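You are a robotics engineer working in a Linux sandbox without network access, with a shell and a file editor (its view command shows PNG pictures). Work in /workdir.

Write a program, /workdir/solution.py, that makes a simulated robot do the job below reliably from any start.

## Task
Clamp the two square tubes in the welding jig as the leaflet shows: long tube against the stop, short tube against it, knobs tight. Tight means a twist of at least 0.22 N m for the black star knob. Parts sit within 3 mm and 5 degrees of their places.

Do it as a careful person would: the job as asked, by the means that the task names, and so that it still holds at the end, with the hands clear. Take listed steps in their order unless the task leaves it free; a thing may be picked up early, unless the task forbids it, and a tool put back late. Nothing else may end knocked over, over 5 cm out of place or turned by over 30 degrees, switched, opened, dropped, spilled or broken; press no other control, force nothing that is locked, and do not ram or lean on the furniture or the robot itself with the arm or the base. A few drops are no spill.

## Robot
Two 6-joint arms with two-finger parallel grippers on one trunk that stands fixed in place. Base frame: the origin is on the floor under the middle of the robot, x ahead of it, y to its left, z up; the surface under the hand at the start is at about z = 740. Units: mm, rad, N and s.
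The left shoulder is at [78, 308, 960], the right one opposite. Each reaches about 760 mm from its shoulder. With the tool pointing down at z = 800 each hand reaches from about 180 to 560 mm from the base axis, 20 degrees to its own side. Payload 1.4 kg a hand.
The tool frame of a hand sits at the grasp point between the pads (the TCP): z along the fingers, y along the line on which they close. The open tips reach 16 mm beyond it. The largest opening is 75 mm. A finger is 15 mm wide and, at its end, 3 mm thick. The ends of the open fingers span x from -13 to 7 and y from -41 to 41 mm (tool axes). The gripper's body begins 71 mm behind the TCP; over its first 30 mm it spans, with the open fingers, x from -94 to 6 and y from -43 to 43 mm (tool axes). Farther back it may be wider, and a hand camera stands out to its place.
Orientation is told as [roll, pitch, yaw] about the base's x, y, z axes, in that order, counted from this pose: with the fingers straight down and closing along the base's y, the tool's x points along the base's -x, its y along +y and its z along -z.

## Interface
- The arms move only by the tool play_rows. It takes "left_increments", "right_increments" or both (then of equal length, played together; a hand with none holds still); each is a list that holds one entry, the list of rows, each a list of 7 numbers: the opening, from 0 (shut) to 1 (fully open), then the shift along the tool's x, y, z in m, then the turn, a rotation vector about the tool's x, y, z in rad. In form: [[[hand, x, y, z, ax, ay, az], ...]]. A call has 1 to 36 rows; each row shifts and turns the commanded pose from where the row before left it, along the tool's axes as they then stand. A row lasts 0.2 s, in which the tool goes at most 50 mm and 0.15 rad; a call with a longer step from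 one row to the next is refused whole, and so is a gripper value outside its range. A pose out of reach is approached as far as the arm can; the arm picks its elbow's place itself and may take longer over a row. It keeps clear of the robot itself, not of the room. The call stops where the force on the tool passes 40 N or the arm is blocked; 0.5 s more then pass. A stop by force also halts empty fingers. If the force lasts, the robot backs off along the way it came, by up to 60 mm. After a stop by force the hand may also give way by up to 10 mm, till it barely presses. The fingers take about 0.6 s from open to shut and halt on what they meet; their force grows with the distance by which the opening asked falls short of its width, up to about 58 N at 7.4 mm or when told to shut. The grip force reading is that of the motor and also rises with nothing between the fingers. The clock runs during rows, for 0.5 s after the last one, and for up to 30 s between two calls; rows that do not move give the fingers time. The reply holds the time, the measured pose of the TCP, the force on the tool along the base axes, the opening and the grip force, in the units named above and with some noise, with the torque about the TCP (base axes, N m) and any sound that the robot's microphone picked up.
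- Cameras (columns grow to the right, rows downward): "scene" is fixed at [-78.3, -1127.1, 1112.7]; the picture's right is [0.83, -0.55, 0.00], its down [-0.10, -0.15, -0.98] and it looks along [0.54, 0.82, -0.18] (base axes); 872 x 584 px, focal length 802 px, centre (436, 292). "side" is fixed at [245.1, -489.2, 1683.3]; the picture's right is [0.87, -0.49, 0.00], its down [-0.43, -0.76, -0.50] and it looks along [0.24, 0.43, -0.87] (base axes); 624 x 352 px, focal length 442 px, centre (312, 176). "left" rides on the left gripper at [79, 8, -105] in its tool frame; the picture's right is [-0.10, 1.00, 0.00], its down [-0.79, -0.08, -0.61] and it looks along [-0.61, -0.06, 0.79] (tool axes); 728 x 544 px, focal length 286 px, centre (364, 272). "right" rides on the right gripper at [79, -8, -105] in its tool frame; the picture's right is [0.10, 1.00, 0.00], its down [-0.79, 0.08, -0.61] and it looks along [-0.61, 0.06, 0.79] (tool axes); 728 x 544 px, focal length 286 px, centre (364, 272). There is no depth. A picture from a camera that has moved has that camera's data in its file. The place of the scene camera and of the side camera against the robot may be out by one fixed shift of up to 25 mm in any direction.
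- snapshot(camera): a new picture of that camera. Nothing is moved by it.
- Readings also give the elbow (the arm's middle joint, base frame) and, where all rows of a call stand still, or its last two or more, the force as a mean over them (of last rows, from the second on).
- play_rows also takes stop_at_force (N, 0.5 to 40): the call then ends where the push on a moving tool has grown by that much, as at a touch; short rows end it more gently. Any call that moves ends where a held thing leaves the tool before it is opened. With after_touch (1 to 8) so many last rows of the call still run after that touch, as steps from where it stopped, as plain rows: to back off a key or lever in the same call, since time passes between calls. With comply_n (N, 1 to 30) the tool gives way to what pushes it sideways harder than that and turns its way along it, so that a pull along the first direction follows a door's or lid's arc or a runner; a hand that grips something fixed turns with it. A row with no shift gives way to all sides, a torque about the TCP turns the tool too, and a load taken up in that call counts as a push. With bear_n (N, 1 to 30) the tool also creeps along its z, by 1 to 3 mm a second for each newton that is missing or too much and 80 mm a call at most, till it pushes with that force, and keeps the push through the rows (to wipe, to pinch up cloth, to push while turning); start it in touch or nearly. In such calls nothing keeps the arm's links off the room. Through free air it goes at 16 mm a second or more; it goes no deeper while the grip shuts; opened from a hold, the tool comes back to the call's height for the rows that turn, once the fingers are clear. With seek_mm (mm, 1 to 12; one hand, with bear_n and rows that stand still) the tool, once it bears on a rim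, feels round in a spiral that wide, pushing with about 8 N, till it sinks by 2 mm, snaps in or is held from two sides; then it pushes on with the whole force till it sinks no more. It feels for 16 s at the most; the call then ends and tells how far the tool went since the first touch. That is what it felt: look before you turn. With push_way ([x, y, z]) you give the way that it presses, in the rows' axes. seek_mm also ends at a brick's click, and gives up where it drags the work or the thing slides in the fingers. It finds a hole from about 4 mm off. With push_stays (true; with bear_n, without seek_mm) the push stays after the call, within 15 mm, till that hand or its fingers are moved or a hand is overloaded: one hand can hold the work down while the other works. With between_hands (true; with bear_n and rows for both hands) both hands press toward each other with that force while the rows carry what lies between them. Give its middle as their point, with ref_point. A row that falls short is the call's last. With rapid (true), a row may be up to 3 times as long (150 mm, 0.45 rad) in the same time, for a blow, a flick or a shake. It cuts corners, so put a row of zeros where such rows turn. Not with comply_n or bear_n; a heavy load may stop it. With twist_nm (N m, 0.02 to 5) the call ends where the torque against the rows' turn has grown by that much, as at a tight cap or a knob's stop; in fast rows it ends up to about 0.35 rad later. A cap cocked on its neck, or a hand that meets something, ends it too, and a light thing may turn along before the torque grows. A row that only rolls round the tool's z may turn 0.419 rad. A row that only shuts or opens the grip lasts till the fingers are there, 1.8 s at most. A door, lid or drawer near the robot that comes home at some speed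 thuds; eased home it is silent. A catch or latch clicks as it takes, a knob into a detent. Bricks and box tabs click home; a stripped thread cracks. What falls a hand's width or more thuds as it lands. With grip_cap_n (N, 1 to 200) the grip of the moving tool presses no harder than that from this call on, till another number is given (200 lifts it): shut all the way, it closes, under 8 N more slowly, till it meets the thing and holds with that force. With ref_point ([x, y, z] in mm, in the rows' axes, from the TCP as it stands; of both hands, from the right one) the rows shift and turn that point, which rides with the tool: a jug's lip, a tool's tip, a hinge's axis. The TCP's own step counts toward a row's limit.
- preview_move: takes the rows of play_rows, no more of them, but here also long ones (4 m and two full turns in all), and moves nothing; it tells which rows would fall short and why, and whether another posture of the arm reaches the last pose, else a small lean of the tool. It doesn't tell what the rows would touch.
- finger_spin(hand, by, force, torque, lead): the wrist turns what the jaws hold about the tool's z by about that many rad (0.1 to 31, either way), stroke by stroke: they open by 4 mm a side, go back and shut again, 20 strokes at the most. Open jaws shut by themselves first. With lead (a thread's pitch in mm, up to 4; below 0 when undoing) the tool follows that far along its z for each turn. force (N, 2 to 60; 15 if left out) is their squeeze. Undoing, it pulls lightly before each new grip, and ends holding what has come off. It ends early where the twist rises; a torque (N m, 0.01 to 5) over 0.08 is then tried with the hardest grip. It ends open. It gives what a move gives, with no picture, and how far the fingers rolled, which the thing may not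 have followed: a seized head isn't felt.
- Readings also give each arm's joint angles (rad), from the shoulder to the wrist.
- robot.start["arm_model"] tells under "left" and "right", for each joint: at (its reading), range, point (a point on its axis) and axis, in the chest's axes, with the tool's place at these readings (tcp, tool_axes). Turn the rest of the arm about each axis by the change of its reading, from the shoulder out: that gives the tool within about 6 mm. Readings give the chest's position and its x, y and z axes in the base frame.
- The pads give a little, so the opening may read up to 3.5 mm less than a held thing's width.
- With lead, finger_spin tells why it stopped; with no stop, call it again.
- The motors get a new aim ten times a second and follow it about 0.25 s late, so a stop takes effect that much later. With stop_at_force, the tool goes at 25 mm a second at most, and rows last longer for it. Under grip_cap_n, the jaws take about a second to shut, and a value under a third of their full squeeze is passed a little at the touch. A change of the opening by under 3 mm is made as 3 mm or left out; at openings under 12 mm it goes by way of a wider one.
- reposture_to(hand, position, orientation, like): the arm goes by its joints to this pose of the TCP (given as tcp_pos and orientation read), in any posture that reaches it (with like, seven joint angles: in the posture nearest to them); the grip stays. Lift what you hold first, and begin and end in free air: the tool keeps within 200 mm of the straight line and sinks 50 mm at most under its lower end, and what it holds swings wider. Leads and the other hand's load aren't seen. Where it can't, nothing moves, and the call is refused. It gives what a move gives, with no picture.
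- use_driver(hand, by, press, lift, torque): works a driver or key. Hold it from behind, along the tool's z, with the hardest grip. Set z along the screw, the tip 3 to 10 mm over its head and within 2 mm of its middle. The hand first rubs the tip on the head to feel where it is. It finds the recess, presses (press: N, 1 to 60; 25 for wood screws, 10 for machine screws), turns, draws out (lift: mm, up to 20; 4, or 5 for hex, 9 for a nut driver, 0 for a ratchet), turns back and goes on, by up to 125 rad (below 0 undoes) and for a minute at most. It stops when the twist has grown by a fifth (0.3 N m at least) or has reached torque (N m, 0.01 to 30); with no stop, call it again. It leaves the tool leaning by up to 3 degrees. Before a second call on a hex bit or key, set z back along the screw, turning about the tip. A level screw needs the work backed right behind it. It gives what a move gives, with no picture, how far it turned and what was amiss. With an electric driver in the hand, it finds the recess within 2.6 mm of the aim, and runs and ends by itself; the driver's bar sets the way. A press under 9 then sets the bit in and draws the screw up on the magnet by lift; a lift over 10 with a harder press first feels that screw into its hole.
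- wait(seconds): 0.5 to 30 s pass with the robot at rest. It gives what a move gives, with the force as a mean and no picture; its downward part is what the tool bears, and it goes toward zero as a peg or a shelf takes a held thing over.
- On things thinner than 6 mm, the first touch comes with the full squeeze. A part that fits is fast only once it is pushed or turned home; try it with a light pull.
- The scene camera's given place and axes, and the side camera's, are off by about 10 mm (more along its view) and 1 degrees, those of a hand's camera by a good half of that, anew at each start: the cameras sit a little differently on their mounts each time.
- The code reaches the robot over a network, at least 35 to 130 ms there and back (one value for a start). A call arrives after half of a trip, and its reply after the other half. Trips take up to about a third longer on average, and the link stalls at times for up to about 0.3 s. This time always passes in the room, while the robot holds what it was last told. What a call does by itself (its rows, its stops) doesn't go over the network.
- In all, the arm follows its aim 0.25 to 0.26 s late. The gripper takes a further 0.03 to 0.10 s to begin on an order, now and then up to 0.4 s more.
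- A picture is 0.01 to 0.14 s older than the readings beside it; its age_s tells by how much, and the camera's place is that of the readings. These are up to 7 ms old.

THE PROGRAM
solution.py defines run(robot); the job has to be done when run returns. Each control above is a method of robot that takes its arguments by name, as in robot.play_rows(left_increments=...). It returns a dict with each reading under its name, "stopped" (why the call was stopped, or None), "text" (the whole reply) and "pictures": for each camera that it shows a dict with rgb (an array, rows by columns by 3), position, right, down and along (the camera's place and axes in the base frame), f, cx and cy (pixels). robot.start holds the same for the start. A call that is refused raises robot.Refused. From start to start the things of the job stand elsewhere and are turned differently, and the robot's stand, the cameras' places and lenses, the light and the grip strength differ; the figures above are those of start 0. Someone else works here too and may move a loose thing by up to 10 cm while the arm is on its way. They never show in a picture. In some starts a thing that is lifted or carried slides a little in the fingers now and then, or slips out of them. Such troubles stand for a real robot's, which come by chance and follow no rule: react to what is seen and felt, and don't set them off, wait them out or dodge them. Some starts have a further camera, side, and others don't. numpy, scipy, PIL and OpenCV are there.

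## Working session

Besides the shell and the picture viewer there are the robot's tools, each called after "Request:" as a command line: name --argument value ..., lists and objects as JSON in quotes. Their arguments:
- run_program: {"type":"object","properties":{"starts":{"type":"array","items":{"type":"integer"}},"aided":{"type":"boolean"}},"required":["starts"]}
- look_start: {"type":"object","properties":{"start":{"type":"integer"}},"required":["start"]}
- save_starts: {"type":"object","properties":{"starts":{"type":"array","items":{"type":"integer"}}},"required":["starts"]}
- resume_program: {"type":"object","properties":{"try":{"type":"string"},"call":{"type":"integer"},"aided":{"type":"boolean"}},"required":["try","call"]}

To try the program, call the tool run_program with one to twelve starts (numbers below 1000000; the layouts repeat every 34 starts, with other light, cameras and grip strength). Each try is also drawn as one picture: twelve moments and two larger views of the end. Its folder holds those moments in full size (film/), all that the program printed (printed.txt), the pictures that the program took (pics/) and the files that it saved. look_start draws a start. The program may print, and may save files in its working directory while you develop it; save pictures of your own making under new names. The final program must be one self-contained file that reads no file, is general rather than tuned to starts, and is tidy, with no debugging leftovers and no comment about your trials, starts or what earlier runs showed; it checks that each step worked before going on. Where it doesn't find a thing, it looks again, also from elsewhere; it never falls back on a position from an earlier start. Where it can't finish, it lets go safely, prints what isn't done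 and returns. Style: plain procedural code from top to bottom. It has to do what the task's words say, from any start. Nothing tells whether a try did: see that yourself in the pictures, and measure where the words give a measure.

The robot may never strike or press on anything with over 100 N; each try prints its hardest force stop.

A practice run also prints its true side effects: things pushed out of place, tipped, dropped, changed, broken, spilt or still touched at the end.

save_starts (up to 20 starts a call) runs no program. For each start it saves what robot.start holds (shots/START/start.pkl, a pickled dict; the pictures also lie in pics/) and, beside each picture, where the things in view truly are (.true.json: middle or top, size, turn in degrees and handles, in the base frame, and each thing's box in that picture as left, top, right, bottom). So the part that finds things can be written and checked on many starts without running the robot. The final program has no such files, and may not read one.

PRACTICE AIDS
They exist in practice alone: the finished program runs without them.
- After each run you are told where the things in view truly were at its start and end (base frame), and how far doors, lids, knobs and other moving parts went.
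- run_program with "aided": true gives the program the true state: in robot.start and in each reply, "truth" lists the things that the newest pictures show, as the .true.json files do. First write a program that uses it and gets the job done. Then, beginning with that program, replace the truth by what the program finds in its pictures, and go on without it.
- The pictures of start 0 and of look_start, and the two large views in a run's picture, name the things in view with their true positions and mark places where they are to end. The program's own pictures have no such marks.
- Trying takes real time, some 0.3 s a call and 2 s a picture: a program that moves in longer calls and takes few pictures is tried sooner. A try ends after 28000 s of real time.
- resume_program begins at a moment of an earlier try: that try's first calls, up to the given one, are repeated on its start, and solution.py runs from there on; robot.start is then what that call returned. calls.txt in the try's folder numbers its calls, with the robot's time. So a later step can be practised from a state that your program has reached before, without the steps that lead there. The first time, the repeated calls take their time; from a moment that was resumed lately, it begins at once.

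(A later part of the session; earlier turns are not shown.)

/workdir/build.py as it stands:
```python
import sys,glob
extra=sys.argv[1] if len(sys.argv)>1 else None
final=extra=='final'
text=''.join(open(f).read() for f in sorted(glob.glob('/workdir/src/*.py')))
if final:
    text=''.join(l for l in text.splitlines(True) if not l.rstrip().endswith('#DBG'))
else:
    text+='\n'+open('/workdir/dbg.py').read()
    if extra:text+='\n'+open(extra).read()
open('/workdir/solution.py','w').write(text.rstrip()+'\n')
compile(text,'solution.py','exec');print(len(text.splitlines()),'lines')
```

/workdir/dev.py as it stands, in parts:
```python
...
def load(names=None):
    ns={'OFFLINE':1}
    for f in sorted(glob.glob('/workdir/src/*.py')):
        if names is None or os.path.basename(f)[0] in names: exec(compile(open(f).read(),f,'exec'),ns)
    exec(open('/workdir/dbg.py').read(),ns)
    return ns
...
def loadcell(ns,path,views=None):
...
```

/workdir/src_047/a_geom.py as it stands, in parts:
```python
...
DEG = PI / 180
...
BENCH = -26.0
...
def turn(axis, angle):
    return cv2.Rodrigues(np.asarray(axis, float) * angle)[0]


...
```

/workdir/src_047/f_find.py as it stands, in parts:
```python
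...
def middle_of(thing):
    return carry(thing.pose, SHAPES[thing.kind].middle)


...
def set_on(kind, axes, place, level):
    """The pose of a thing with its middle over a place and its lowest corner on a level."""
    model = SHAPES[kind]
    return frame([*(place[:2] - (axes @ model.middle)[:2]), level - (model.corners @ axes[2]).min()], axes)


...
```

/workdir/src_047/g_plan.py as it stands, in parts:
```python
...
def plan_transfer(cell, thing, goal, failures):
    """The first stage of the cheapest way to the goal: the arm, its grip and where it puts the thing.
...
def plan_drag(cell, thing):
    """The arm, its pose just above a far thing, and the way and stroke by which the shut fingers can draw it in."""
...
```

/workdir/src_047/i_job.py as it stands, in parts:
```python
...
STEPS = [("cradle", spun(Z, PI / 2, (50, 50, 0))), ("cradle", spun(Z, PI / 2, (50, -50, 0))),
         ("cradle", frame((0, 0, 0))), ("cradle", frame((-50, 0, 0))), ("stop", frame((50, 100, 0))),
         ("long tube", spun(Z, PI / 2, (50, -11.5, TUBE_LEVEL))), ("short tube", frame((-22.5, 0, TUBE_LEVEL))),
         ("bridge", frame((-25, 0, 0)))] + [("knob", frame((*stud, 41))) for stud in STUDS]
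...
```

```bash
cd /workdir && cat src/g_plan.py | sed -n 1,330p
```

```text
# ---------------------------------------------------------------- choosing grips

# Where a kind can be pinched: the point between the pads, the axis they close along, the width
# there, and the drawback of that grip.
PINCHES = {"cradle": [((0, 0, 15), Y, 38, 0), ((0, 16, 15), X, 22, 0.8), ((0, 0, 5), Y, 38, 4), ((0, 0, 4), X, 22, 6),
                      ((-4, 18, 12), Z, 24, 8), ((4, 18, 12), Z, 24, 8)],
           "stop": [((0, 0, 23), X, 23, 0), ((0, 0, 13), X, 23, 0.1), ((0, 0, 30), X, 23, 0.6), ((0, 0, 9), Z, 50, 8),
                    ((0, 0, -9), X, 15.6, 8)],
           "knob": [((0, 0, 21), Y, 31.5, 0), ((0, 0, 21), X, 35.4, 0.4), ((0, 0, 14), Z, 28, 8),
                    ((0, 0, 4), X, 20, 8)],
           "long tube": [((x, 0, 0), Y, 25, (x / 45) ** 2) for x in (0, 20, 35, 55, 85)],
           "short tube": [((x, 0, 0), Y, 25, (x / 40) ** 2) for x in (0, 3, 6, 20, 45)],
           "bridge": [((0, 0, 37), X, 22, 0), ((0, 24, 37), X, 22, 0.48), ((0, 68.25, 8), Y, 7.5, 8),
                      ((0, 0, 37), Z, 8, 8)]}
# How far the fingertips may reach past that point, with the drawback.
DEPTHS = {"cradle": [(10, 0), (6, 0.3), (3, 0.8)], "stop": [(10, 0), (6, 0.3), (3, 4)],
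          "knob": [(9, 0), (5, 0.3), (2, 0.8)], "bridge": [(9, 0), (2, 0.2)],
          "long tube": [(5, 0), (0, 0.3), (-4, 0.8)], "short tube": [(5, 0), (0, 0.3), (-4, 0.8)]}
STATION_RESTS = {"cradle": [(Y, 90), (X, 52)], "stop": [(X, 90)], "knob": [(X, 0), (X, 90), (X, 0), (X, 68)],
                 "bridge": [(X, 0), (X, 0), (Y, 90)]}
FINGERTIP, PADS = 16.0, 9 * Z
FINGER_ROOM = 6.0
REGRIP_COST = 3.0
# How far short of its place a tube is laid down, to be pushed along from there.
TUBE_GAPS = {"long tube": 14.0, "short tube": 8.0}


@functools.lru_cache
def grips_of(kind):
    """All grips of a kind: the pinch's number, the tool's pose on the thing, the pinched point, width and drawback."""
    model, grips = SHAPES[kind], []
    swings = spins(1, np.arange(0, 360, 6 if kind in TUBES else 4) * DEG)
    pinches = [(number, point, side * axis, width, drawback)
               for number, (point, axis, width, drawback) in enumerate(PINCHES[kind])
               for side in (1, -1) if side > 0 or any(point[:2]) or axis[2]]
    for (number, point, axis, width, drawback), (depth, shallow) in itertools.product(pinches, DEPTHS[kind]):
        ahead = X if axis[2] else -Z
        for axes in np.c_[np.cross(axis, ahead), axis, ahead] @ swings:
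            tool = frame(point + axes @ [1, 0, depth - FINGERTIP], axes)
            hand = carry(tool, hand_points(width + 2 * FINGER_ROOM))
            near_lens = max(60 - np.linalg.norm(model.edges[:, :3] - carry(tool, LENS), axis=1).min(), 0) / 12
            if not any(((hand @ body.planes[:, :3].T + body.planes[:, 3]).max(1) < 3).any() for body in model.solids):
                grips.append((number, tool, (FINGERTIP - depth) * Z, width, drawback + shallow + near_lens))
    return Record(**dict(zip(("numbers", "tools", "pinches", "widths", "drawbacks"), map(np.array, zip(*grips)))))


def likenesses(kind, lean=0):
    """Turns that leave a thing looking the same, or a tube nearly so, with their drawbacks."""
    if kind not in TUBES:
        return [(spun(Z, angle * DEG), 0) for angle in range(0, 360, {"stop": 15, "knob": 60}.get(kind, 180))]
    leans = [degrees for degrees in (0, 3, -3, 6, -6, 9, -9) if abs(degrees) <= lean]
    return [(spun(X, (quarter + degrees) * DEG) @ spun(Z, half), abs(degrees) / 5)
            for quarter in (0, 90, 180, 270) for degrees in leans for half in (0, PI)]


def sunk(heights, kind, poses):
    """How far a thing has to rise from each pose to be free."""
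    return np.maximum(-clearance(heights, poses, SHAPES[kind].edges[::2, :3]), 0)


def posture_costs(arm, heights, tools, rises, width):
    """How awkward each pose of the tool is; infinite where it can't be taken, or not risen from."""
    joints, reachable = solve(arm, tools)
    gaps = np.zeros(len(tools))
    points = np.vstack([hand_points(width + 2 * FINGER_ROOM), hand_points(width)])
    gaps[reachable] = clearance(heights, tools[reachable], points)
    good = gaps > 0.8
    risen, reachable = solve(arm, shifted(tools[good], np.outer(rises[good], Z)))
    tools, joints = tools[good], np.stack([joints[good], risen])
    gaps = np.min([gaps[good], *[body_gap(arm.hand, stage) / 4 for stage in joints]], axis=0)
    costs = np.full(len(good), np.inf)
    costs[good] = (2 * (1 + tools[:, 2, 2]) + 4 * tools[:, 2, 1] ** 2
                   + 2 * np.exp(-spare_travel(joints).min(0) / JOINT_MARGINS).sum(1)
                   + np.where(reachable & (gaps > 0.8), 3 / np.maximum(gaps, 0.8) ** 1.5, np.inf))
    return costs


def grip_costs(arm, heights, kind, poses, grips, alikes):
    """For each pose of a thing and each grip: the cost, and the pose of the tool."""
    rises = sunk(heights, kind, poses) + 5
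    costs = np.full((len(poses), len(grips.tools)), np.inf)
    tools = np.zeros(costs.shape + (4, 4), np.float32)
    for likeness, drawback in alikes:
        alike = poses @ likeness
        ups = np.einsum("pi,gij->pgj", alike[:, 2, :3], grips.tools[:, :3, :3])
        handy = (ups[..., 2] < -0.3) & (np.abs(ups[..., 1]) < 0.66)
        for width in np.unique(grips.widths):
            rows, columns = np.nonzero(handy & (grips.widths == width))
            if len(rows):
                tried = alike[rows] @ grips.tools[columns]
                new = posture_costs(arm, heights, tried, rises[rows], width) + drawback + grips.drawbacks[columns] / 2
                better = new < costs[rows, columns]
                rows, columns = rows[better], columns[better]
                costs[rows, columns], tools[rows, columns] = new[better], tried[better]
    return costs, tools


def goal_costs(arm, heights, kind, goal, grips):
    """For each grip the cost and the tool's pose at the goal, where a knob may point any way."""
    costs, tools = grip_costs(arm, heights, kind, goal[None], grips, likenesses("stop" if kind == "knob" else kind, 9))
    return costs[0], tools[0].astype(float)


def pick_costs(cell, arm, thing, grips):
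    """For each grip the cost, the tool's pose and the room that is left beside each finger.

    In a tight spot the fingers open less. Far off, the tool may lean and right the thing as it shuts.
    """
    costs, rooms, tools = np.full(len(grips.tools), np.inf), np.zeros(len(grips.tools)), np.zeros_like(grips.tools)
    leaning = [(FINGER_ROOM, lean) for lean in (8, -8, 16, -16, 22, -22, 27, -27)]
    for room, lean in [(FINGER_ROOM, 0), (FINGER_ROOM / 2, 0), *leaning]:
        if lean and costs.min() < 3:
            break
        axes, cramped = turn(X, lean * DEG), FINGER_ROOM - room
        leans = frames(grips.pinches - (grips.pinches + abs(lean) / 10 * Z) @ axes.T, axes)
        varied = Record(tools=grips.tools @ leans, widths=grips.widths + abs(lean) // 4 - 2 * cramped,
                        drawbacks=grips.drawbacks * (2 if lean else 1) + abs(lean) / 2 + 6 * cramped)
        new, tried = grip_costs(arm, height_map(cell, room - 2, [thing]), thing.kind, thing.pose[None], varied,
                                likenesses(thing.kind))
        better = new[0] < costs
        costs[better], tools[better], rooms[better] = new[0, better], tried[0, better], room
    return costs, tools, rooms


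def way_stations(cell, thing, count=200, rests=None):
    """Poses in which a thing can be set down for another grip, with their drawbacks."""
    kind, draw = thing.kind, cell.random.uniform
    heights = height_map(cell, 12, [thing])
    floor = cv2.erode(heights, np.ones((21, 21)))
    upended = [(X, 180)] * (slope(thing.pose) > 3)
    rests = rests or [turn(axis, degrees * DEG) for axis, degrees in STATION_RESTS.get(kind, [(X, 0)]) + upended]
    stations = []
    if kind in PINNED:
        holes = [hole for hole in HOLES if heights[tuple(map_cells(hole))] < 1]
        angles = np.arange(0, PI, PI / 6 if kind == "cradle" else PI)
        stations = [(spun(Z, angle, hole), 0) for hole in holes for angle in angles]
    for attempt in range(30 * count):
        rest, place = rests[attempt % len(rests)], np.array([draw(-170, 170), draw(-420, 420)])
        pose = set_on(kind, turn(Z, draw(-PI, PI)) @ rest, place, heights[tuple(map_cells(place))])
        under = tuple(map_cells(carry(pose, SHAPES[kind].edges[::4, :3])).T)
        if heights[under].max() - floor[under].min() < 1.5 and heights[under].max() < -4:
            stations.append((pose, float(kind in PINNED or slope(pose) > 0.3) + size(place) / 600))
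            if len(stations) >= count:
                break
    return tuple(map(np.array, zip(*stations)))


def plan_transfer(cell, thing, goal, failures):
    """The first stage of the cheapest way to the goal: the arm, its grip and where it puts the thing.

    Plans that have failed count against their arm, their pinch and their pose, and bring in some chance.
    """
    kind, grips, heights = thing.kind, grips_of(thing.kind), height_map(cell, 4, [thing])
    picks, tools, rooms = map(np.array, zip(*[pick_costs(cell, arm, thing, grips) for arm in cell.arms]))
    picks += [[0.3 * (arm is not cell.working)] for arm in cell.arms]
    for failed in failures:
        same = np.linalg.norm((tools - failed.tool) * [30, 30, 30, 1], axis=(2, 3)) < 15
        picks += 0.3 * cell.random.random(picks.shape) + 0.5 * (grips.numbers == failed.number) + 1.5 * same
        picks[cell.arms.index(failed.arm)] += 0.4
    direct, arrivals = map(np.array, zip(*[goal_costs(arm, heights, kind, goal, grips) for arm in cell.arms]))
    onward = direct
    if np.isfinite(picks.min() + direct.min()) and (picks + direct).min() > picks.min() + direct.min() + REGRIP_COST:
        stations, drawbacks = way_stations(cell, thing)
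        halts, stays = map(np.array, zip(*[grip_costs(arm, heights, kind, stations, grips, likenesses(kind))
                                           for arm in cell.arms]))
        for _ in range(4):
            remaining = (halts + onward[:, None]).min((0, 2)) + drawbacks + REGRIP_COST
            onward = np.minimum(direct, (halts + remaining[:, None]).min(1))
    totals = picks + onward
    hand, grip = np.unravel_index(totals.argmin(), totals.shape)
    plan = Record(thing=thing, arm=cell.arms[hand], cost=totals[hand, grip], tool=tools[hand, grip],
                  grip=inverse(grips.tools[grip]), width=grips.widths[grip], number=grips.numbers[grip],
                  room=rooms[hand, grip], direct=direct[hand, grip] <= onward[hand, grip])
    arrival = arrivals[hand, grip] if plan.direct else stays[hand, (halts[hand, :, grip] + remaining).argmin(), grip]
    plan.target = arrival @ plan.grip
    return plan


def plan_shove(cell, tube, goal):
    """The arm, and its poses before and at the touch, to push a tube home with the shut fingers."""
    way, end = goal[:3, 0], carry(goal, SHAPES[tube.kind].corners[:, 0].min() * X)
    yaws, pitches, rolls = np.meshgrid(np.arange(0, 360, 10), np.arange(-60, 41, 10), np.arange(-20, 21, 10))
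    axes = pointing(yaws.ravel() * DEG, pitches.ravel() * DEG, rolls.ravel() * DEG)
    axes = axes[np.abs(axes[:, :, 2] @ way + 0.1) < 0.2]
    fingers = carry_all(frames(-FINGERTIP * axes[:, :, 2], axes), hand_points(0))
    lead = np.where(fingers[..., 2] < 13, fingers @ way, 0).max(1)
    touches = frames(end - FINGERTIP * axes[:, :, 2] - np.outer(lead, way), axes)
    starts, rises = shifted(touches, -(TUBE_GAPS[tube.kind] + 18) * way), np.full(len(axes), 30)
    heights = height_map(cell, 4, [tube])
    costs = np.array([lead / 5 + sum(posture_costs(arm, heights, tools, rises, 0) for tools in (starts, touches))
                      + 2 * (arm is not cell.working) for arm in cell.arms])
    hand, best = np.unravel_index(costs.argmin(), costs.shape)
    return Record(arm=cell.arms[hand], cost=costs[hand, best], start=starts[best], touch=touches[best])


def plan_drag(cell, thing):
    """The arm, its pose just above a far thing, and the way and stroke by which the shut fingers can draw it in."""
    count, draw, middle = 30000, cell.random.uniform, middle_of(thing)
    arm = min(cell.arms, key=lambda arm: size(to_shoulder(arm, middle)))
    way, heights = unit(to_shoulder(arm, middle)), height_map(cell, 4, [thing])
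    free = sunk(heights, thing.kind, shifted(thing.pose, np.outer(np.arange(5, 70, 5), way))) < 3
    stroke = 5 * np.cumprod(free).sum()
    axes = pointing(draw(-PI, PI, count), draw(-1.3, 1.3, count), draw(-1.3, 1.3, count))
    spots = cell.random.choice(carry(thing.pose, SHAPES[thing.kind].core), count)
    tips = np.c_[spots[:, :2], np.full(count, corners_of(thing)[:, 2].max() + 9)] - 6 * way
    tools, rises = frames(tips - FINGERTIP * axes[:, :, 2], axes), np.full(count, 45)
    costs = np.linalg.norm(spots - middle, axis=1) / 30 + sum(
        posture_costs(arm, heights, shifted(tools, along * way - 15 * Z), rises, 0) for along in (0, stroke))
    cost = costs.min() if stroke >= 15 and size(to_shoulder(arm, middle)) > 560 else np.inf
    return Record(arm=arm, cost=cost, tool=tools[costs.argmin()], way=way, stroke=stroke)


def plan_strokes(cell, knob, goal):
    """The arm, the grip and the range of angles for long and easy strokes that screw a knob down."""
    grips, heights = grips_of("knob"), height_map(cell, 4, [knob])
    turned = goal @ frames(np.zeros(3), spins(2, -np.arange(36) * 10 * DEG))
    plans = []
    for arm in cell.arms:
        costs = grip_costs(arm, heights, "knob", turned, grips, [(np.eye(4), 0)])[0]
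        sums = np.cumsum([np.roll(costs, -steps, 0) for steps in range(19)], axis=0)
        for steps in (18, 12, 6, 4):
            totals = sums[steps] / (steps + 1) + 12 / steps + 0.3 * (arm is not cell.working)
            start, grip = np.unravel_index(totals.argmin(), totals.shape)
            plans.append(Record(cost=totals[start, grip], arm=arm, tool=grips.tools[grip],
                                start=10.0 * start, end=10.0 * (start + steps)))
    return min(plans, key=lambda plan: plan.cost)
```

```bash
cd /workdir && cat t15.py; grep -n "def rest\|def grounded\|RESTS\|def resting" src/*.py; sed -n 250,268p src/a_geom.py
```

```text
from dev import *
ns=load();globals().update(ns)
def ready(path):
    if os.path.exists(f'{path}/things.pkl'):
        c=loadcell(ns,f'{path}/cell.pkl')
        if os.path.exists(f'{path}/flaws.pkl'):
            for arm,f in zip(c.arms,pickle.load(open(f'{path}/flaws.pkl','rb'))):arm.flaws=f
        c.things=[Record(**t) for t in pickle.load(open(f'{path}/things.pkl','rb'))]
    else:c=loadcell(ns,min(glob.glob(f'{path}/state*.pkl'),key=lambda f:int(f.split('state')[-1][:-4])))
    for t in c.things[2:]:t.pose=grounded(c,t.kind,t.pose)
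    return c
if __name__=='__main__':
  for path in sys.argv[1:]:
    c=ready(path);print(path)
    for kind,goal in STEPS:
        t0=time.time();entry=shifted(goal,-TUBE_GAPS.get(kind,0)*goal[:3,0])
        plans=[plan_transfer(c,t,entry,[]) for t in c.things if t.kind==kind and not t.placed]
        p=min(plans,key=lambda p:p.cost)
        if time.time()-t0>5 or p.cost>4:print('  %-10s'%kind,'%.1fs'%(time.time()-t0),np.array([q.cost for q in plans]),p.arm.hand,'direct' if p.direct else 'VIA','w',p.width,'tilt %.0f lean %.0f'%(np.arcsin(p.tool[2,0])/DEG,np.arcsin(p.tool[2,1])/DEG),'slope %.0f'%(slope(p.thing.pose)/DEG),p.thing.pose[:3,3],flush=True)
        p.thing.pose=goal;p.thing.placed=True
        if kind=='knob':
            q=plan_strokes(c,p.thing,goal)
            if q.cost>2:print('   strokes',q.cost,q.arm.hand,q.start,q.end)
src/f_find.py:15:RESTS = {"board": [(X, 0)], "rack": [(X, 0)], "long tube": [(X, 0)], "short tube": [(X, 0)],
src/f_find.py:118:def resting_axes(kind, angle):
src/f_find.py:120:    for axis, degrees in RESTS[kind]:
src/f_find.py:138:def resting_poses(cell, kind, place, angle):
src/f_find.py:227:def rest_leeway(kind):
src/f_find.py:241:def grounded(cell, kind, pose):
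src/g_plan.py:19:STATION_RESTS = {"cradle": [(Y, 90), (X, 52)], "stop": [(X, 90)], "knob": [(X, 0), (X, 90), (X, 0), (X, 68)],
src/g_plan.py:131:    rests = rests or [turn(axis, degrees * DEG) for axis, degrees in STATION_RESTS.get(kind, [(X, 0)]) + upended]
    return plate


def leaflet_shape():
    """The room behind the plate in which the leaflet leans, as a flight of steps."""
    steps = [block(235 + 25 * k, 600, -255, min(205 + 14 * k, 260), BENCH, BENCH + 40 * (k + 1)) for k in range(8)]
    return shape([], [marking(rectangle(235, 600, -255, 222, BENCH), Z, 500)], steps)


def beam_shape():
    """The robot's beam that carries both arms, in the base frame."""
    return shape([tuple(rectangle(-150, 159, -445, 445, z) for z in (800, 872))], step=500)


SHAPES = {"plate": plate_shape(), "board": slab_shape(280, 240), "rack": slab_shape(240, 160),
          "cradle": cradle_shape(), "stop": stop_shape(), "knob": knob_shape(),
          "long tube": tube_shape(200), "short tube": tube_shape(120), "bridge": bridge_shape(),
          "leaflet": leaflet_shape(), "beam": beam_shape()}
```

```bash
cd /workdir && sed -n 15,22p src/f_find.py; cat > t63.py <<'E'
import dev,json,numpy as np,cv2,sys
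ns=dev.load();globals().update({k:v for k,v in ns.items() if not k.startswith('__')})
cell=dev.loadcell(ns,'runs/048_start220/state173.pkl')
cell.working=cell.arms[0]
t=[t for t in cell.things if t.kind=='cradle' and not t.placed][0]
for yaw in range(-107,253,45):
    pose=set_on('cradle',turn(Z,yaw*DEG)@turn(Y,90*DEG),np.array([218.,254.]),BENCH)
    t.pose=pose
    p=plan_transfer(cell,t,STEPS[3][1],[])
    print(yaw,middle_of(t).round(),round(p.cost,1),p.direct, '' if np.isfinite(p.cost) else plan_drag(cell,t).cost)
E
python3 t63.py
```

```text
RESTS = {"board": [(X, 0)], "rack": [(X, 0)], "long tube": [(X, 0)], "short tube": [(X, 0)],
         "bridge": [(X, 0), (Y, 90), (Y, 180)],
         "cradle": [(X, 0), (X, 52), (X, 90), (Y, 90), (X, 180)],
         "stop": [(X, 0), (X, 90), (X, 180)],
         "knob": [(X, 0), (X, 68), (X, 90), (X, 180)]}


def top_view(views, z, low, high, step):
-107 [218. 254. -15.] 18.1 False 
-62 [218. 254. -15.] 16.0 False 
-17 [218. 254. -15.] 10.9 False 
28 [218. 254. -15.] 10.7 False 
73 [218. 254. -15.] 16.9 False 
118 [218. 254. -15.] 11.8 False 
163 [218. 254. -15.] 7.1 False 
208 [218. 254. -15.] 7.1 False 
```

```bash
cd /workdir && python3 lint.py; awk 'length>120 && !/#DBG/' src/*.py; python3 build.py final; diff solution.py final_v2.py; cp solution.py final_v3.py
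```

```text
unused top ['run']
attrs never read {'gauge'}
2097 lines
784c784
<     """Waypoints straight up from these readings, as far as the arm gets. A joint at its limit is eased off it."""
---
>     """Waypoints straight up from these readings, as far as the arm gets."""
788,789c788
<     start = true_tool(arm, np.clip(joints, JOINT_LOW + 0.02, JOINT_HIGH - 0.02))
<     path, reachable = eased_out(arm, shifted(start, lifts))
---
>     path, reachable = eased_out(arm, shifted(true_tool(arm, joints), lifts))
```

Request:
run_program --starts '[230,231,232,233,234,235,236,237,240,241]'

```text
start 230: the program ran to its end; ended at 1120 s after 507 calls; force stops 0; side effects: none; picture: runs/049_start230/film.png
truly, at the start (base frame, mm): fixture plate middle [390.0, 130.0, 781.0], turned -90.0 degrees; blue tube cradle middle [255.0, 527.0, 760.0], turned -130.0 degrees; blue tube cradle middle [315.0, 511.0, 760.0], turned 3.0 degrees; blue tube cradle middle [370.0, 430.0, 762.0], turned -90.0 degrees; blue tube cradle middle [370.0, 350.0, 762.0], turned -90.0 degrees; orange end stop middle [541.0, 486.0, 765.0], turned -99.0 degrees; long square tube middle [517.0, -182.0, 767.0], turned 113.0 degrees; short square tube middle [407.0, -173.0, 770.0], turned -90.0 degrees; red clamp bridge middle [332.0, -130.0, 778.0], turned -75.0 degrees; black star knob middle [234.0, -88.0, 772.0], turned -10.0 degrees; black star knob middle [206.0, -248.0, 756.0], turned -99.0 degrees; tube board middle [362.0, -173.0, 749.0], turned -90.0 degrees; locator rack middle [370.0, 390.0, 749.0], turned -90.0 degrees
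truly, at the end (base frame, mm): fixture plate middle [390.0, 130.0, 781.0], turned -90.0 degrees; blue tube cradle middle [440.0, 80.0, 770.0], turned 90.0 degrees; blue tube cradle middle [440.0, 180.0, 770.0], turned -90.0 degrees; blue tube cradle middle [390.0, 130.0, 770.0], turned -180.0 degrees; blue tube cradle middle [340.0, 130.0, 770.0], turned -179.0 degrees; orange end stop middle [440.0, 231.0, 775.0], turned -175.0 degrees; long square tube middle [441.0, 119.0, 786.0], turned 90.0 degrees; short square tube middle [367.0, 130.0, 786.0], turned -179.0 degrees; red clamp bridge middle [365.0, 131.0, 786.0], turned -90.0 degrees; black star knob middle [365.0, 175.0, 821.0], turned -109.0 degrees; black star knob middle [365.0, 85.0, 821.0], turned -170.0 degrees; locator rack middle [370.0, 390.0, 749.0], turned -90.0 degrees; tube board middle [362.0, -173.0, 749.0], turned -90.0 degrees

start 231: the program ran to its end; ended at 1169 s after 530 calls; force stops 0; side effects: none; picture: runs/049_start231/film.png
truly, at the start (base frame, mm): fixture plate middle [440.0, 80.0, 781.0], turned -90.0 degrees; blue tube cradle middle [610.0, 435.0, 760.0], turned -96.0 degrees; blue tube cradle middle [264.0, 443.0, 760.0], turned 113.0 degrees; blue tube cradle middle [420.0, 380.0, 762.0], turned -90.0 degrees; blue tube cradle middle [420.0, 300.0, 762.0], turned -90.0 degrees; orange end stop middle [500.0, 340.0, 767.0], turned -90.0 degrees; long square tube middle [581.0, -239.0, 752.0], turned 86.0 degrees; short square tube middle [433.0, -191.0, 770.0], turned -83.0 degrees; red clamp bridge middle [375.0, -201.0, 778.0], turned -88.0 degrees; black star knob middle [296.0, -146.0, 772.0], turned 15.0 degrees; black star knob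 middle [320.0, -318.0, 772.0], turned -167.0 degrees; tube board middle [395.0, -200.0, 749.0], turned -88.0 degrees; locator rack middle [420.0, 340.0, 749.0], turned -90.0 degrees
truly, at the end (base frame, mm): fixture plate middle [440.0, 80.0, 781.0], turned -90.0 degrees; blue tube cradle middle [440.0, 80.0, 770.0], turned 180.0 degrees; blue tube cradle middle [390.0, 80.0, 770.0], turned 180.0 degrees; blue tube cradle middle [490.0, 131.0, 770.0], turned 90.0 degrees; blue tube cradle middle [490.0, 30.0, 770.0], turned 90.0 degrees; orange end stop middle [490.0, 181.0, 775.0], turned -108.0 degrees; long square tube middle [491.0, 69.0, 786.0], turned 90.0 degrees; short square tube middle [418.0, 81.0, 786.0], turned -180.0 degrees; red clamp bridge middle [416.0, 80.0, 786.0], turned -90.0 degrees; black star knob middle [415.0, 125.0, 821.0], turned 74.0 degrees; black star knob middle [415.0, 35.0, 821.0], turned 144.0 degrees; locator rack middle [420.0, 340.0, 749.0], turned -90.0 degrees; tube board middle [395.0, -200.0, 749.0], turned -88.0 degrees
Trying again: the cradle is no longer where it was

start 232: the program ran to its end; ended at 1164 s after 556 calls; force stops 0; side effects: none; picture: runs/049_start232/film.png
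truly, at the start (base frame, mm): fixture plate middle [540.0, 30.0, 781.0], turned -90.0 degrees; blue tube cradle middle [438.0, 436.0, 760.0], turned 89.0 degrees; blue tube cradle middle [440.0, 250.0, 762.0], turned -90.0 degrees; blue tube cradle middle [520.0, 330.0, 762.0], turned -90.0 degrees; blue tube cradle middle [520.0, 250.0, 762.0], turned -90.0 degrees; orange end stop middle [792.0, 288.0, 765.0], turned 2.0 degrees; long square tube middle [673.0, -258.0, 765.0], turned 43.0 degrees; short square tube middle [546.0, -261.0, 770.0], turned -90.0 degrees; red clamp bridge middle [481.0, -260.0, 778.0], turned -90.0 degrees; black star knob middle [378.0, -178.0, 772.0], turned -117.0 degrees; black star knob middle [390.0, -356.0, 772.0], turned 38.0 degrees; locator rack middle [520.0, 290.0, 749.0], turned -90.0 degrees; tube board middle [501.0, -260.0, 749.0], turned -90.0 degrees
truly, at the end (base frame, mm): fixture plate middle [540.0, 30.0, 781.0], turned -90.0 degrees; blue tube cradle middle [590.0, 80.0, 770.0], turned 90.0 degrees; blue tube cradle middle [490.0, 30.0, 770.0], turned 1.0 degrees; blue tube cradle middle [540.0, 30.0, 770.0], turned -180.0 degrees; blue tube cradle middle [590.0, -19.0, 770.0], turned -90.0 degrees; orange end stop middle [590.0, 131.0, 775.0], turned -17.0 degrees; long square tube middle [591.0, 19.0, 786.0], turned 90.0 degrees; short square tube middle [518.0, 30.0, 786.0], turned -180.0 degrees; red clamp bridge middle [515.0, 30.0, 786.0], turned -90.0 degrees; black star knob middle [515.0, 75.0, 821.0], turned -107.0 degrees; black star knob middle [515.0, -15.0, 821.0], turned 131.0 degrees; locator rack middle [519.0, 290.0, 749.0], turned -90.0 degrees; tube board middle [501.0, -260.0, 749.0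], turned -90.0 degrees

start 233: the program ran to its end; ended at 1261 s after 577 calls; force stops 0; side effects: none; picture: runs/049_start233/film.png
truly, at the start (base frame, mm): fixture plate middle [490.0, 130.0, 781.0], turned -90.0 degrees; blue tube cradle middle [307.0, 446.0, 760.0], turned 60.0 degrees; blue tube cradle middle [390.0, 350.0, 762.0], turned -90.0 degrees; blue tube cradle middle [470.0, 430.0, 762.0], turned -90.0 degrees; blue tube cradle middle [470.0, 350.0, 762.0], turned -90.0 degrees; orange end stop middle [505.0, 511.0, 765.0], turned 116.0 degrees; long square tube middle [574.0, -151.0, 770.0], turned -91.0 degrees; short square tube middle [509.0, -150.0, 770.0], turned -91.0 degrees; red clamp bridge middle [444.0, -150.0, 778.0], turned -91.0 degrees; black star knob middle [281.0, -82.0, 754.0], turned 139.0 degrees; black star knob middle [305.0, -218.0, 755.0], turned -154.0 degrees; locator rack middle [470.0, 390.0, 749.0], turned -90.0 degrees; tube board middle [464.0, -150.0, 749.0], turned -91.0 degrees
truly, at the end (base frame, mm): fixture plate middle [490.0, 130.0, 781.0], turned -90.0 degrees; blue tube cradle middle [540.0, 180.0, 770.0], turned -90.0 degrees; blue tube cradle middle [440.0, 130.0, 770.0], turned 180.0 degrees; blue tube cradle middle [540.0, 80.0, 770.0], turned 90.0 degrees; blue tube cradle middle [490.0, 130.0, 770.0], turned -180.0 degrees; orange end stop middle [540.0, 230.0, 775.0], turned 71.0 degrees; long square tube middle [540.0, 119.0, 786.0], turned -90.0 degrees; short square tube middle [468.0, 130.0, 786.0], turned 179.0 degrees; red clamp bridge middle [465.0, 130.0, 786.0], turned -90.0 degrees; black star knob middle [465.0, 175.0, 821.0], turned -151.0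 degrees; black star knob middle [465.0, 85.0, 821.0], turned 98.0 degrees; locator rack middle [470.0, 390.0, 749.0], turned -90.0 degrees
Trying again: the bridge is no longer where it was
Trying again: the knob sits oddly in the fingers

start 234: the program ran to its end; ended at 1193 s after 540 calls; force stops 0; side effects: none; picture: runs/049_start234/film.png
truly, at the start (base frame, mm): fixture plate middle [440.0, 80.0, 781.0], turned -90.0 degrees; blue tube cradle middle [390.0, 483.0, 760.0], turned -116.0 degrees; blue tube cradle middle [312.0, 449.0, 757.0], turned 23.0 degrees; blue tube cradle middle [420.0, 380.0, 762.0], turned -90.0 degrees; blue tube cradle middle [420.0, 300.0, 762.0], turned -90.0 degrees; orange end stop middle [500.0, 340.0, 767.0], turned -90.0 degrees; long square tube middle [581.0, -211.0, 766.0], turned -24.0 degrees; short square tube middle [454.0, -219.0, 770.0], turned -90.0 degrees; red clamp bridge middle [389.0, -219.0, 778.0], turned -90.0 degrees; black star knob middle [293.0, -152.0, 772.0], turned -89.0 degrees; black star knob middle [293.0, -396.0, 754.0], turned 10.0 degrees; locator rack middle [420.0, 340.0, 749.0], turned -90.0 degrees; tube board middle [409.0, -219.0, 749.0], turned -90.0 degrees
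truly, at the end (base frame, mm): fixture plate middle [440.0, 80.0, 781.0], turned -90.0 degrees; blue tube cradle middle [490.0, 130.0, 770.0], turned 90.0 degrees; blue tube cradle middle [390.0, 80.0, 770.0], turned -179.0 degrees; blue tube cradle middle [490.0, 30.0, 770.0], turned 90.0 degrees; blue tube cradle middle [440.0, 80.0, 770.0], turned 0.0 degrees; orange end stop middle [489.0, 181.0, 775.0], turned -101.0 degrees; long square tube middle [491.0, 69.0, 786.0], turned 90.0 degrees; short square tube middle [417.0, 80.0, 786.0], turned -179.0 degrees; red clamp bridge middle [416.0, 80.0, 786.0], turned -90.0 degrees; black star knob middle [415.0, 125.0, 821.0], turned -44.0 degrees; black star knob middle [415.0, 35.0, 821.0], turned 175.0 degrees; locator rack middle [420.0, 340.0, 749.0], turned -90.0 degrees; tube board middle [409.0, -219.0, 749.0], turned -90.0 degrees

start 235: the program ran to its end; ended at 1161 s after 552 calls; force stops 0; side effects: none; picture: runs/049_start235/film.png
truly, at the start (base frame, mm): fixture plate middle [440.0, 30.0, 781.0], turned -90.0 degrees; blue tube cradle middle [270.0, 355.0, 760.0], turned 173.0 degrees; blue tube cradle middle [414.0, 421.0, 760.0], turned -128.0 degrees; blue tube cradle middle [420.0, 330.0, 762.0], turned -90.0 degrees; blue tube cradle middle [420.0, 250.0, 762.0], turned -90.0 degrees; orange end stop middle [500.0, 290.0, 767.0], turned -90.0 degrees; long square tube middle [520.0, -265.0, 770.0], turned -90.0 degrees; short square tube middle [455.0, -265.0, 770.0], turned -90.0 degrees; red clamp bridge middle [377.0, -278.0, 778.0], turned 128.0 degrees; black star knob middle [229.0, -237.0, 754.0], turned 175.0 degrees; black star knob middle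 [233.0, -315.0, 757.0], turned 81.0 degrees; tube board middle [410.0, -265.0, 749.0], turned -90.0 degrees; locator rack middle [420.0, 290.0, 749.0], turned -90.0 degrees
truly, at the end (base frame, mm): fixture plate middle [440.0, 30.0, 781.0], turned -90.0 degrees; blue tube cradle middle [390.0, 30.0, 770.0], turned 0.0 degrees; blue tube cradle middle [490.0, 80.0, 770.0], turned 90.0 degrees; blue tube cradle middle [490.0, -20.0, 770.0], turned 90.0 degrees; blue tube cradle middle [440.0, 30.0, 770.0], turned 0.0 degrees; orange end stop middle [490.0, 131.0, 775.0], turned -78.0 degrees; long square tube middle [491.0, 19.0, 786.0], turned -90.0 degrees; short square tube middle [418.0, 31.0, 786.0], turned -179.0 degrees; red clamp bridge middle [416.0, 31.0, 786.0], turned -90.0 degrees; black star knob middle [415.0, 75.0, 821.0], turned 103.0 degrees; black star knob middle [415.0, -15.0, 821.0], turned 57.0 degrees; locator rack middle [420.0, 290.0, 749.0], turned -90.0 degrees; tube board middle [410.0, -265.0, 749.0], turned -90.0 degrees

start 236: the program ran to its end; ended at 1167 s after 533 calls; force stops 0; side effects: none; picture: runs/049_start236/film.png
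truly, at the start (base frame, mm): fixture plate middle [390.0, 180.0, 781.0], turned -90.0 degrees; blue tube cradle middle [398.0, 608.0, 760.0], turned -122.0 degrees; blue tube cradle middle [204.0, 498.0, 760.0], turned 103.0 degrees; blue tube cradle middle [370.0, 480.0, 762.0], turned -90.0 degrees; blue tube cradle middle [370.0, 400.0, 762.0], turned -90.0 degrees; orange end stop middle [576.0, 499.0, 765.0], turned 54.0 degrees; long square tube middle [533.0, -115.0, 752.0], turned -88.0 degrees; short square tube middle [405.0, -115.0, 770.0], turned -90.0 degrees; red clamp bridge middle [340.0, -115.0, 778.0], turned -90.0 degrees; black star knob middle [197.0, -68.0, 754.0], turned -72.0 degrees; black star knob middle [185.0, -137.0, 754.0], turned 81.0 degrees; tube board middle [360.0, -115.0, 749.0], turned -90.0 degrees; locator rack middle [370.0, 440.0, 749.0], turned -90.0 degrees
truly, at the end (base frame, mm): fixture plate middle [390.0, 180.0, 781.0], turned -90.0 degrees; blue tube cradle middle [440.0, 231.0, 770.0], turned 90.0 degrees; blue tube cradle middle [390.0, 180.0, 770.0], turned 0.0 degrees; blue tube cradle middle [440.0, 131.0, 770.0], turned 90.0 degrees; blue tube cradle middle [340.0, 181.0, 770.0], turned 180.0 degrees; orange end stop middle [440.0, 281.0, 775.0], turned -34.0 degrees; long square tube middle [441.0, 169.0, 786.0], turned -90.0 degrees; short square tube middle [368.0, 181.0, 786.0], turned 0.0 degrees; red clamp bridge middle [365.0, 180.0, 786.0], turned -89.0 degrees; black star knob middle [365.0, 135.0, 821.0], turned 161.0 degrees; black star knob middle [365.0, 225.0, 821.0], turned -62.0 degrees; locator rack middle [370.0, 440.0, 749.0], turned -90.0 degrees
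Trying again: the cradle slipped out of the fingers

start 237: the program ran to its end; ended at 1119 s after 528 calls; force stops 0; side effects: none; picture: runs/049_start237/film.png
truly, at the start (base frame, mm): fixture plate middle [440.0, -20.0, 781.0], turned -90.0 degrees; blue tube cradle middle [448.0, 391.0, 760.0], turned 48.0 degrees; blue tube cradle middle [316.0, 412.0, 760.0], turned 159.0 degrees; blue tube cradle middle [420.0, 280.0, 762.0], turned -90.0 degrees; blue tube cradle middle [420.0, 200.0, 762.0], turned -90.0 degrees; orange end stop middle [596.0, 277.0, 765.0], turned -152.0 degrees; long square tube middle [546.0, -285.0, 769.0], turned -55.0 degrees; short square tube middle [446.0, -303.0, 770.0], turned -87.0 degrees; red clamp bridge middle [381.0, -307.0, 778.0], turned -87.0 degrees; black star knob middle [326.0, -238.0, 772.0], turned -147.0 degrees; black star knob middle [331.0, -400.0, 772.0], turned -115.0 degrees; tube board middle [401.0, -306.0, 749.0], turned -87.0 degrees; locator rack middle [420.0, 240.0, 749.0], turned -90.0 degrees
truly, at the end (base frame, mm): fixture plate middle [440.0, -20.0, 781.0], turned -90.0 degrees; blue tube cradle middle [490.0, 30.0, 770.0], turned -90.0 degrees; blue tube cradle middle [440.0, -20.0, 770.0], turned 180.0 degrees; blue tube cradle middle [390.0, -20.0, 770.0], turned 0.0 degrees; blue tube cradle middle [490.0, -70.0, 770.0], turned -90.0 degrees; orange end stop middle [490.0, 80.0, 775.0], turned 179.0 degrees; long square tube middle [491.0, -31.0, 786.0], turned 90.0 degrees; short square tube middle [418.0, -21.0, 786.0], turned 0.0 degrees; red clamp bridge middle [416.0, -20.0, 786.0], turned 90.0 degrees; black star knob middle [415.0, -65.0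, 821.0], turned -79.0 degrees; black star knob middle [415.0, 25.0, 821.0], turned -32.0 degrees; tube board middle [401.0, -306.0, 749.0], turned -87.0 degrees; locator rack middle [420.0, 240.0, 749.0], turned -90.0 degrees

start 240: the program ran to its end; ended at 1168 s after 566 calls; force stops 0; side effects: none; picture: runs/049_start240/film.png
truly, at the start (base frame, mm): fixture plate middle [540.0, 180.0, 781.0], turned -90.0 degrees; blue tube cradle middle [331.0, 266.0, 760.0], turned 180.0 degrees; blue tube cradle middle [350.0, 478.0, 760.0], turned -56.0 degrees; blue tube cradle middle [520.0, 480.0, 762.0], turned -90.0 degrees; blue tube cradle middle [520.0, 400.0, 762.0], turned -90.0 degrees; orange end stop middle [600.0, 440.0, 767.0], turned -90.0 degrees; long square tube middle [620.0, -115.0, 770.0], turned -90.0 degrees; short square tube middle [555.0, -115.0, 770.0], turned -90.0 degrees; red clamp bridge middle [496.0, -73.0, 778.0], turned 83.0 degrees; black star knob middle [335.0, -52.0, 754.0], turned 43.0 degrees; black star knob middle [397.0, -194.0, 772.0], turned -80.0 degrees; locator rack middle [520.0, 440.0, 749.0], turned -90.0 degrees; tube board middle [510.0, -115.0, 749.0], turned -90.0 degrees
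truly, at the end (base frame, mm): fixture plate middle [540.0, 180.0, 781.0], turned -90.0 degrees; blue tube cradle middle [490.0, 181.0, 770.0], turned 180.0 degrees; blue tube cradle middle [540.0, 181.0, 770.0], turned 0.0 degrees; blue tube cradle middle [590.0, 230.0, 770.0], turned -90.0 degrees; blue tube cradle middle [590.0, 130.0, 770.0], turned -90.0 degrees; orange end stop middle [590.0, 281.0, 775.0], turned -102.0 degrees; long square tube middle [591.0, 169.0, 786.0], turned -90.0 degrees; short square tube middle [518.0, 181.0, 786.0], turned -180.0 degrees; red clamp bridge middle [516.0, 181.0, 786.0], turned 90.0 degrees; black star knob middle [515.0, 225.0, 821.0], turned 88.0 degrees; black star knob middle [515.0, 135.0, 821.0], turned -74.0 degrees; locator rack middle [519.0, 440.0, 749.0], turned -90.0 degrees
Trying again: the cradle slipped out of the fingers
Trying again: the long tube slipped out of the fingers

start 241: the program ran to its end; ended at 1219 s after 554 calls; force stops 0; side effects: none; picture: runs/049_start241/film.png
truly, at the start (base frame, mm): fixture plate middle [440.0, 30.0, 781.0], turned -90.0 degrees; blue tube cradle middle [299.0, 418.0, 760.0], turned -158.0 degrees; blue tube cradle middle [256.0, -78.0, 760.0], turned 110.0 degrees; blue tube cradle middle [420.0, 330.0, 762.0], turned -90.0 degrees; blue tube cradle middle [420.0, 250.0, 762.0], turned -90.0 degrees; orange end stop middle [665.0, 302.0, 765.0], turned -33.0 degrees; long square tube middle [516.0, -261.0, 770.0], turned -92.0 degrees; short square tube middle [451.0, -259.0, 770.0], turned -92.0 degrees; red clamp bridge middle [387.0, -256.0, 778.0], turned -92.0 degrees; black star knob middle [240.0, -195.0,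 757.0], turned 83.0 degrees; black star knob middle [315.0, -332.0, 772.0], turned -104.0 degrees; tube board middle [407.0, -257.0, 749.0], turned -92.0 degrees; locator rack middle [420.0, 290.0, 749.0], turned -90.0 degrees
truly, at the end (base frame, mm): fixture plate middle [440.0, 30.0, 781.0], turned -90.0 degrees; blue tube cradle middle [390.0, 30.0, 770.0], turned -180.0 degrees; blue tube cradle middle [490.0, 81.0, 770.0], turned 90.0 degrees; blue tube cradle middle [440.0, 30.0, 770.0], turned -180.0 degrees; blue tube cradle middle [490.0, -19.0, 770.0], turned -90.0 degrees; orange end stop middle [490.0, 131.0, 775.0], turned -107.0 degrees; long square tube middle [491.0, 19.0, 786.0], turned -90.0 degrees; short square tube middle [418.0, 31.0, 786.0], turned -180.0 degrees; red clamp bridge middle [416.0, 29.0, 786.0], turned -90.0 degrees; black star knob middle [415.0, -15.0, 821.0], turned 25.0 degrees; black star knob middle [415.0, 75.0, 821.0], turned -152.0 degrees; locator rack middle [420.0, 290.0, 749.0], turned -90.0 degrees; tube board middle [407.0, -257.0, 749.0], turned -92.0 degrees
Trying again: the cradle slipped out of the fingers
```

```bash
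cd /workdir && cmp solution.py runs/049_start241/solution.py && echo "same file as tried"; grep -nE "DBG|pickle|open\(|truth|[^.]log\(" solution.py; grep -n "^import\|^from" solution.py; grep -c "Not done\|Stopped" runs/049_start*/printed.txt
```

```text
same file as tried
8:import contextlib
9:import functools
10:import itertools
12:import cv2
13:import numpy as np
14:from scipy.optimize import least_squares
15:from scipy.spatial import ConvexHull
16:from scipy.spatial.transform import Rotation
runs/049_start230/printed.txt:0
runs/049_start231/printed.txt:0
runs/049_start232/printed.txt:0
runs/049_start233/printed.txt:0
runs/049_start234/printed.txt:0
runs/049_start235/printed.txt:0
runs/049_start236/printed.txt:0
runs/049_start237/printed.txt:0
runs/049_start240/printed.txt:0
runs/049_start241/printed.txt:0
```

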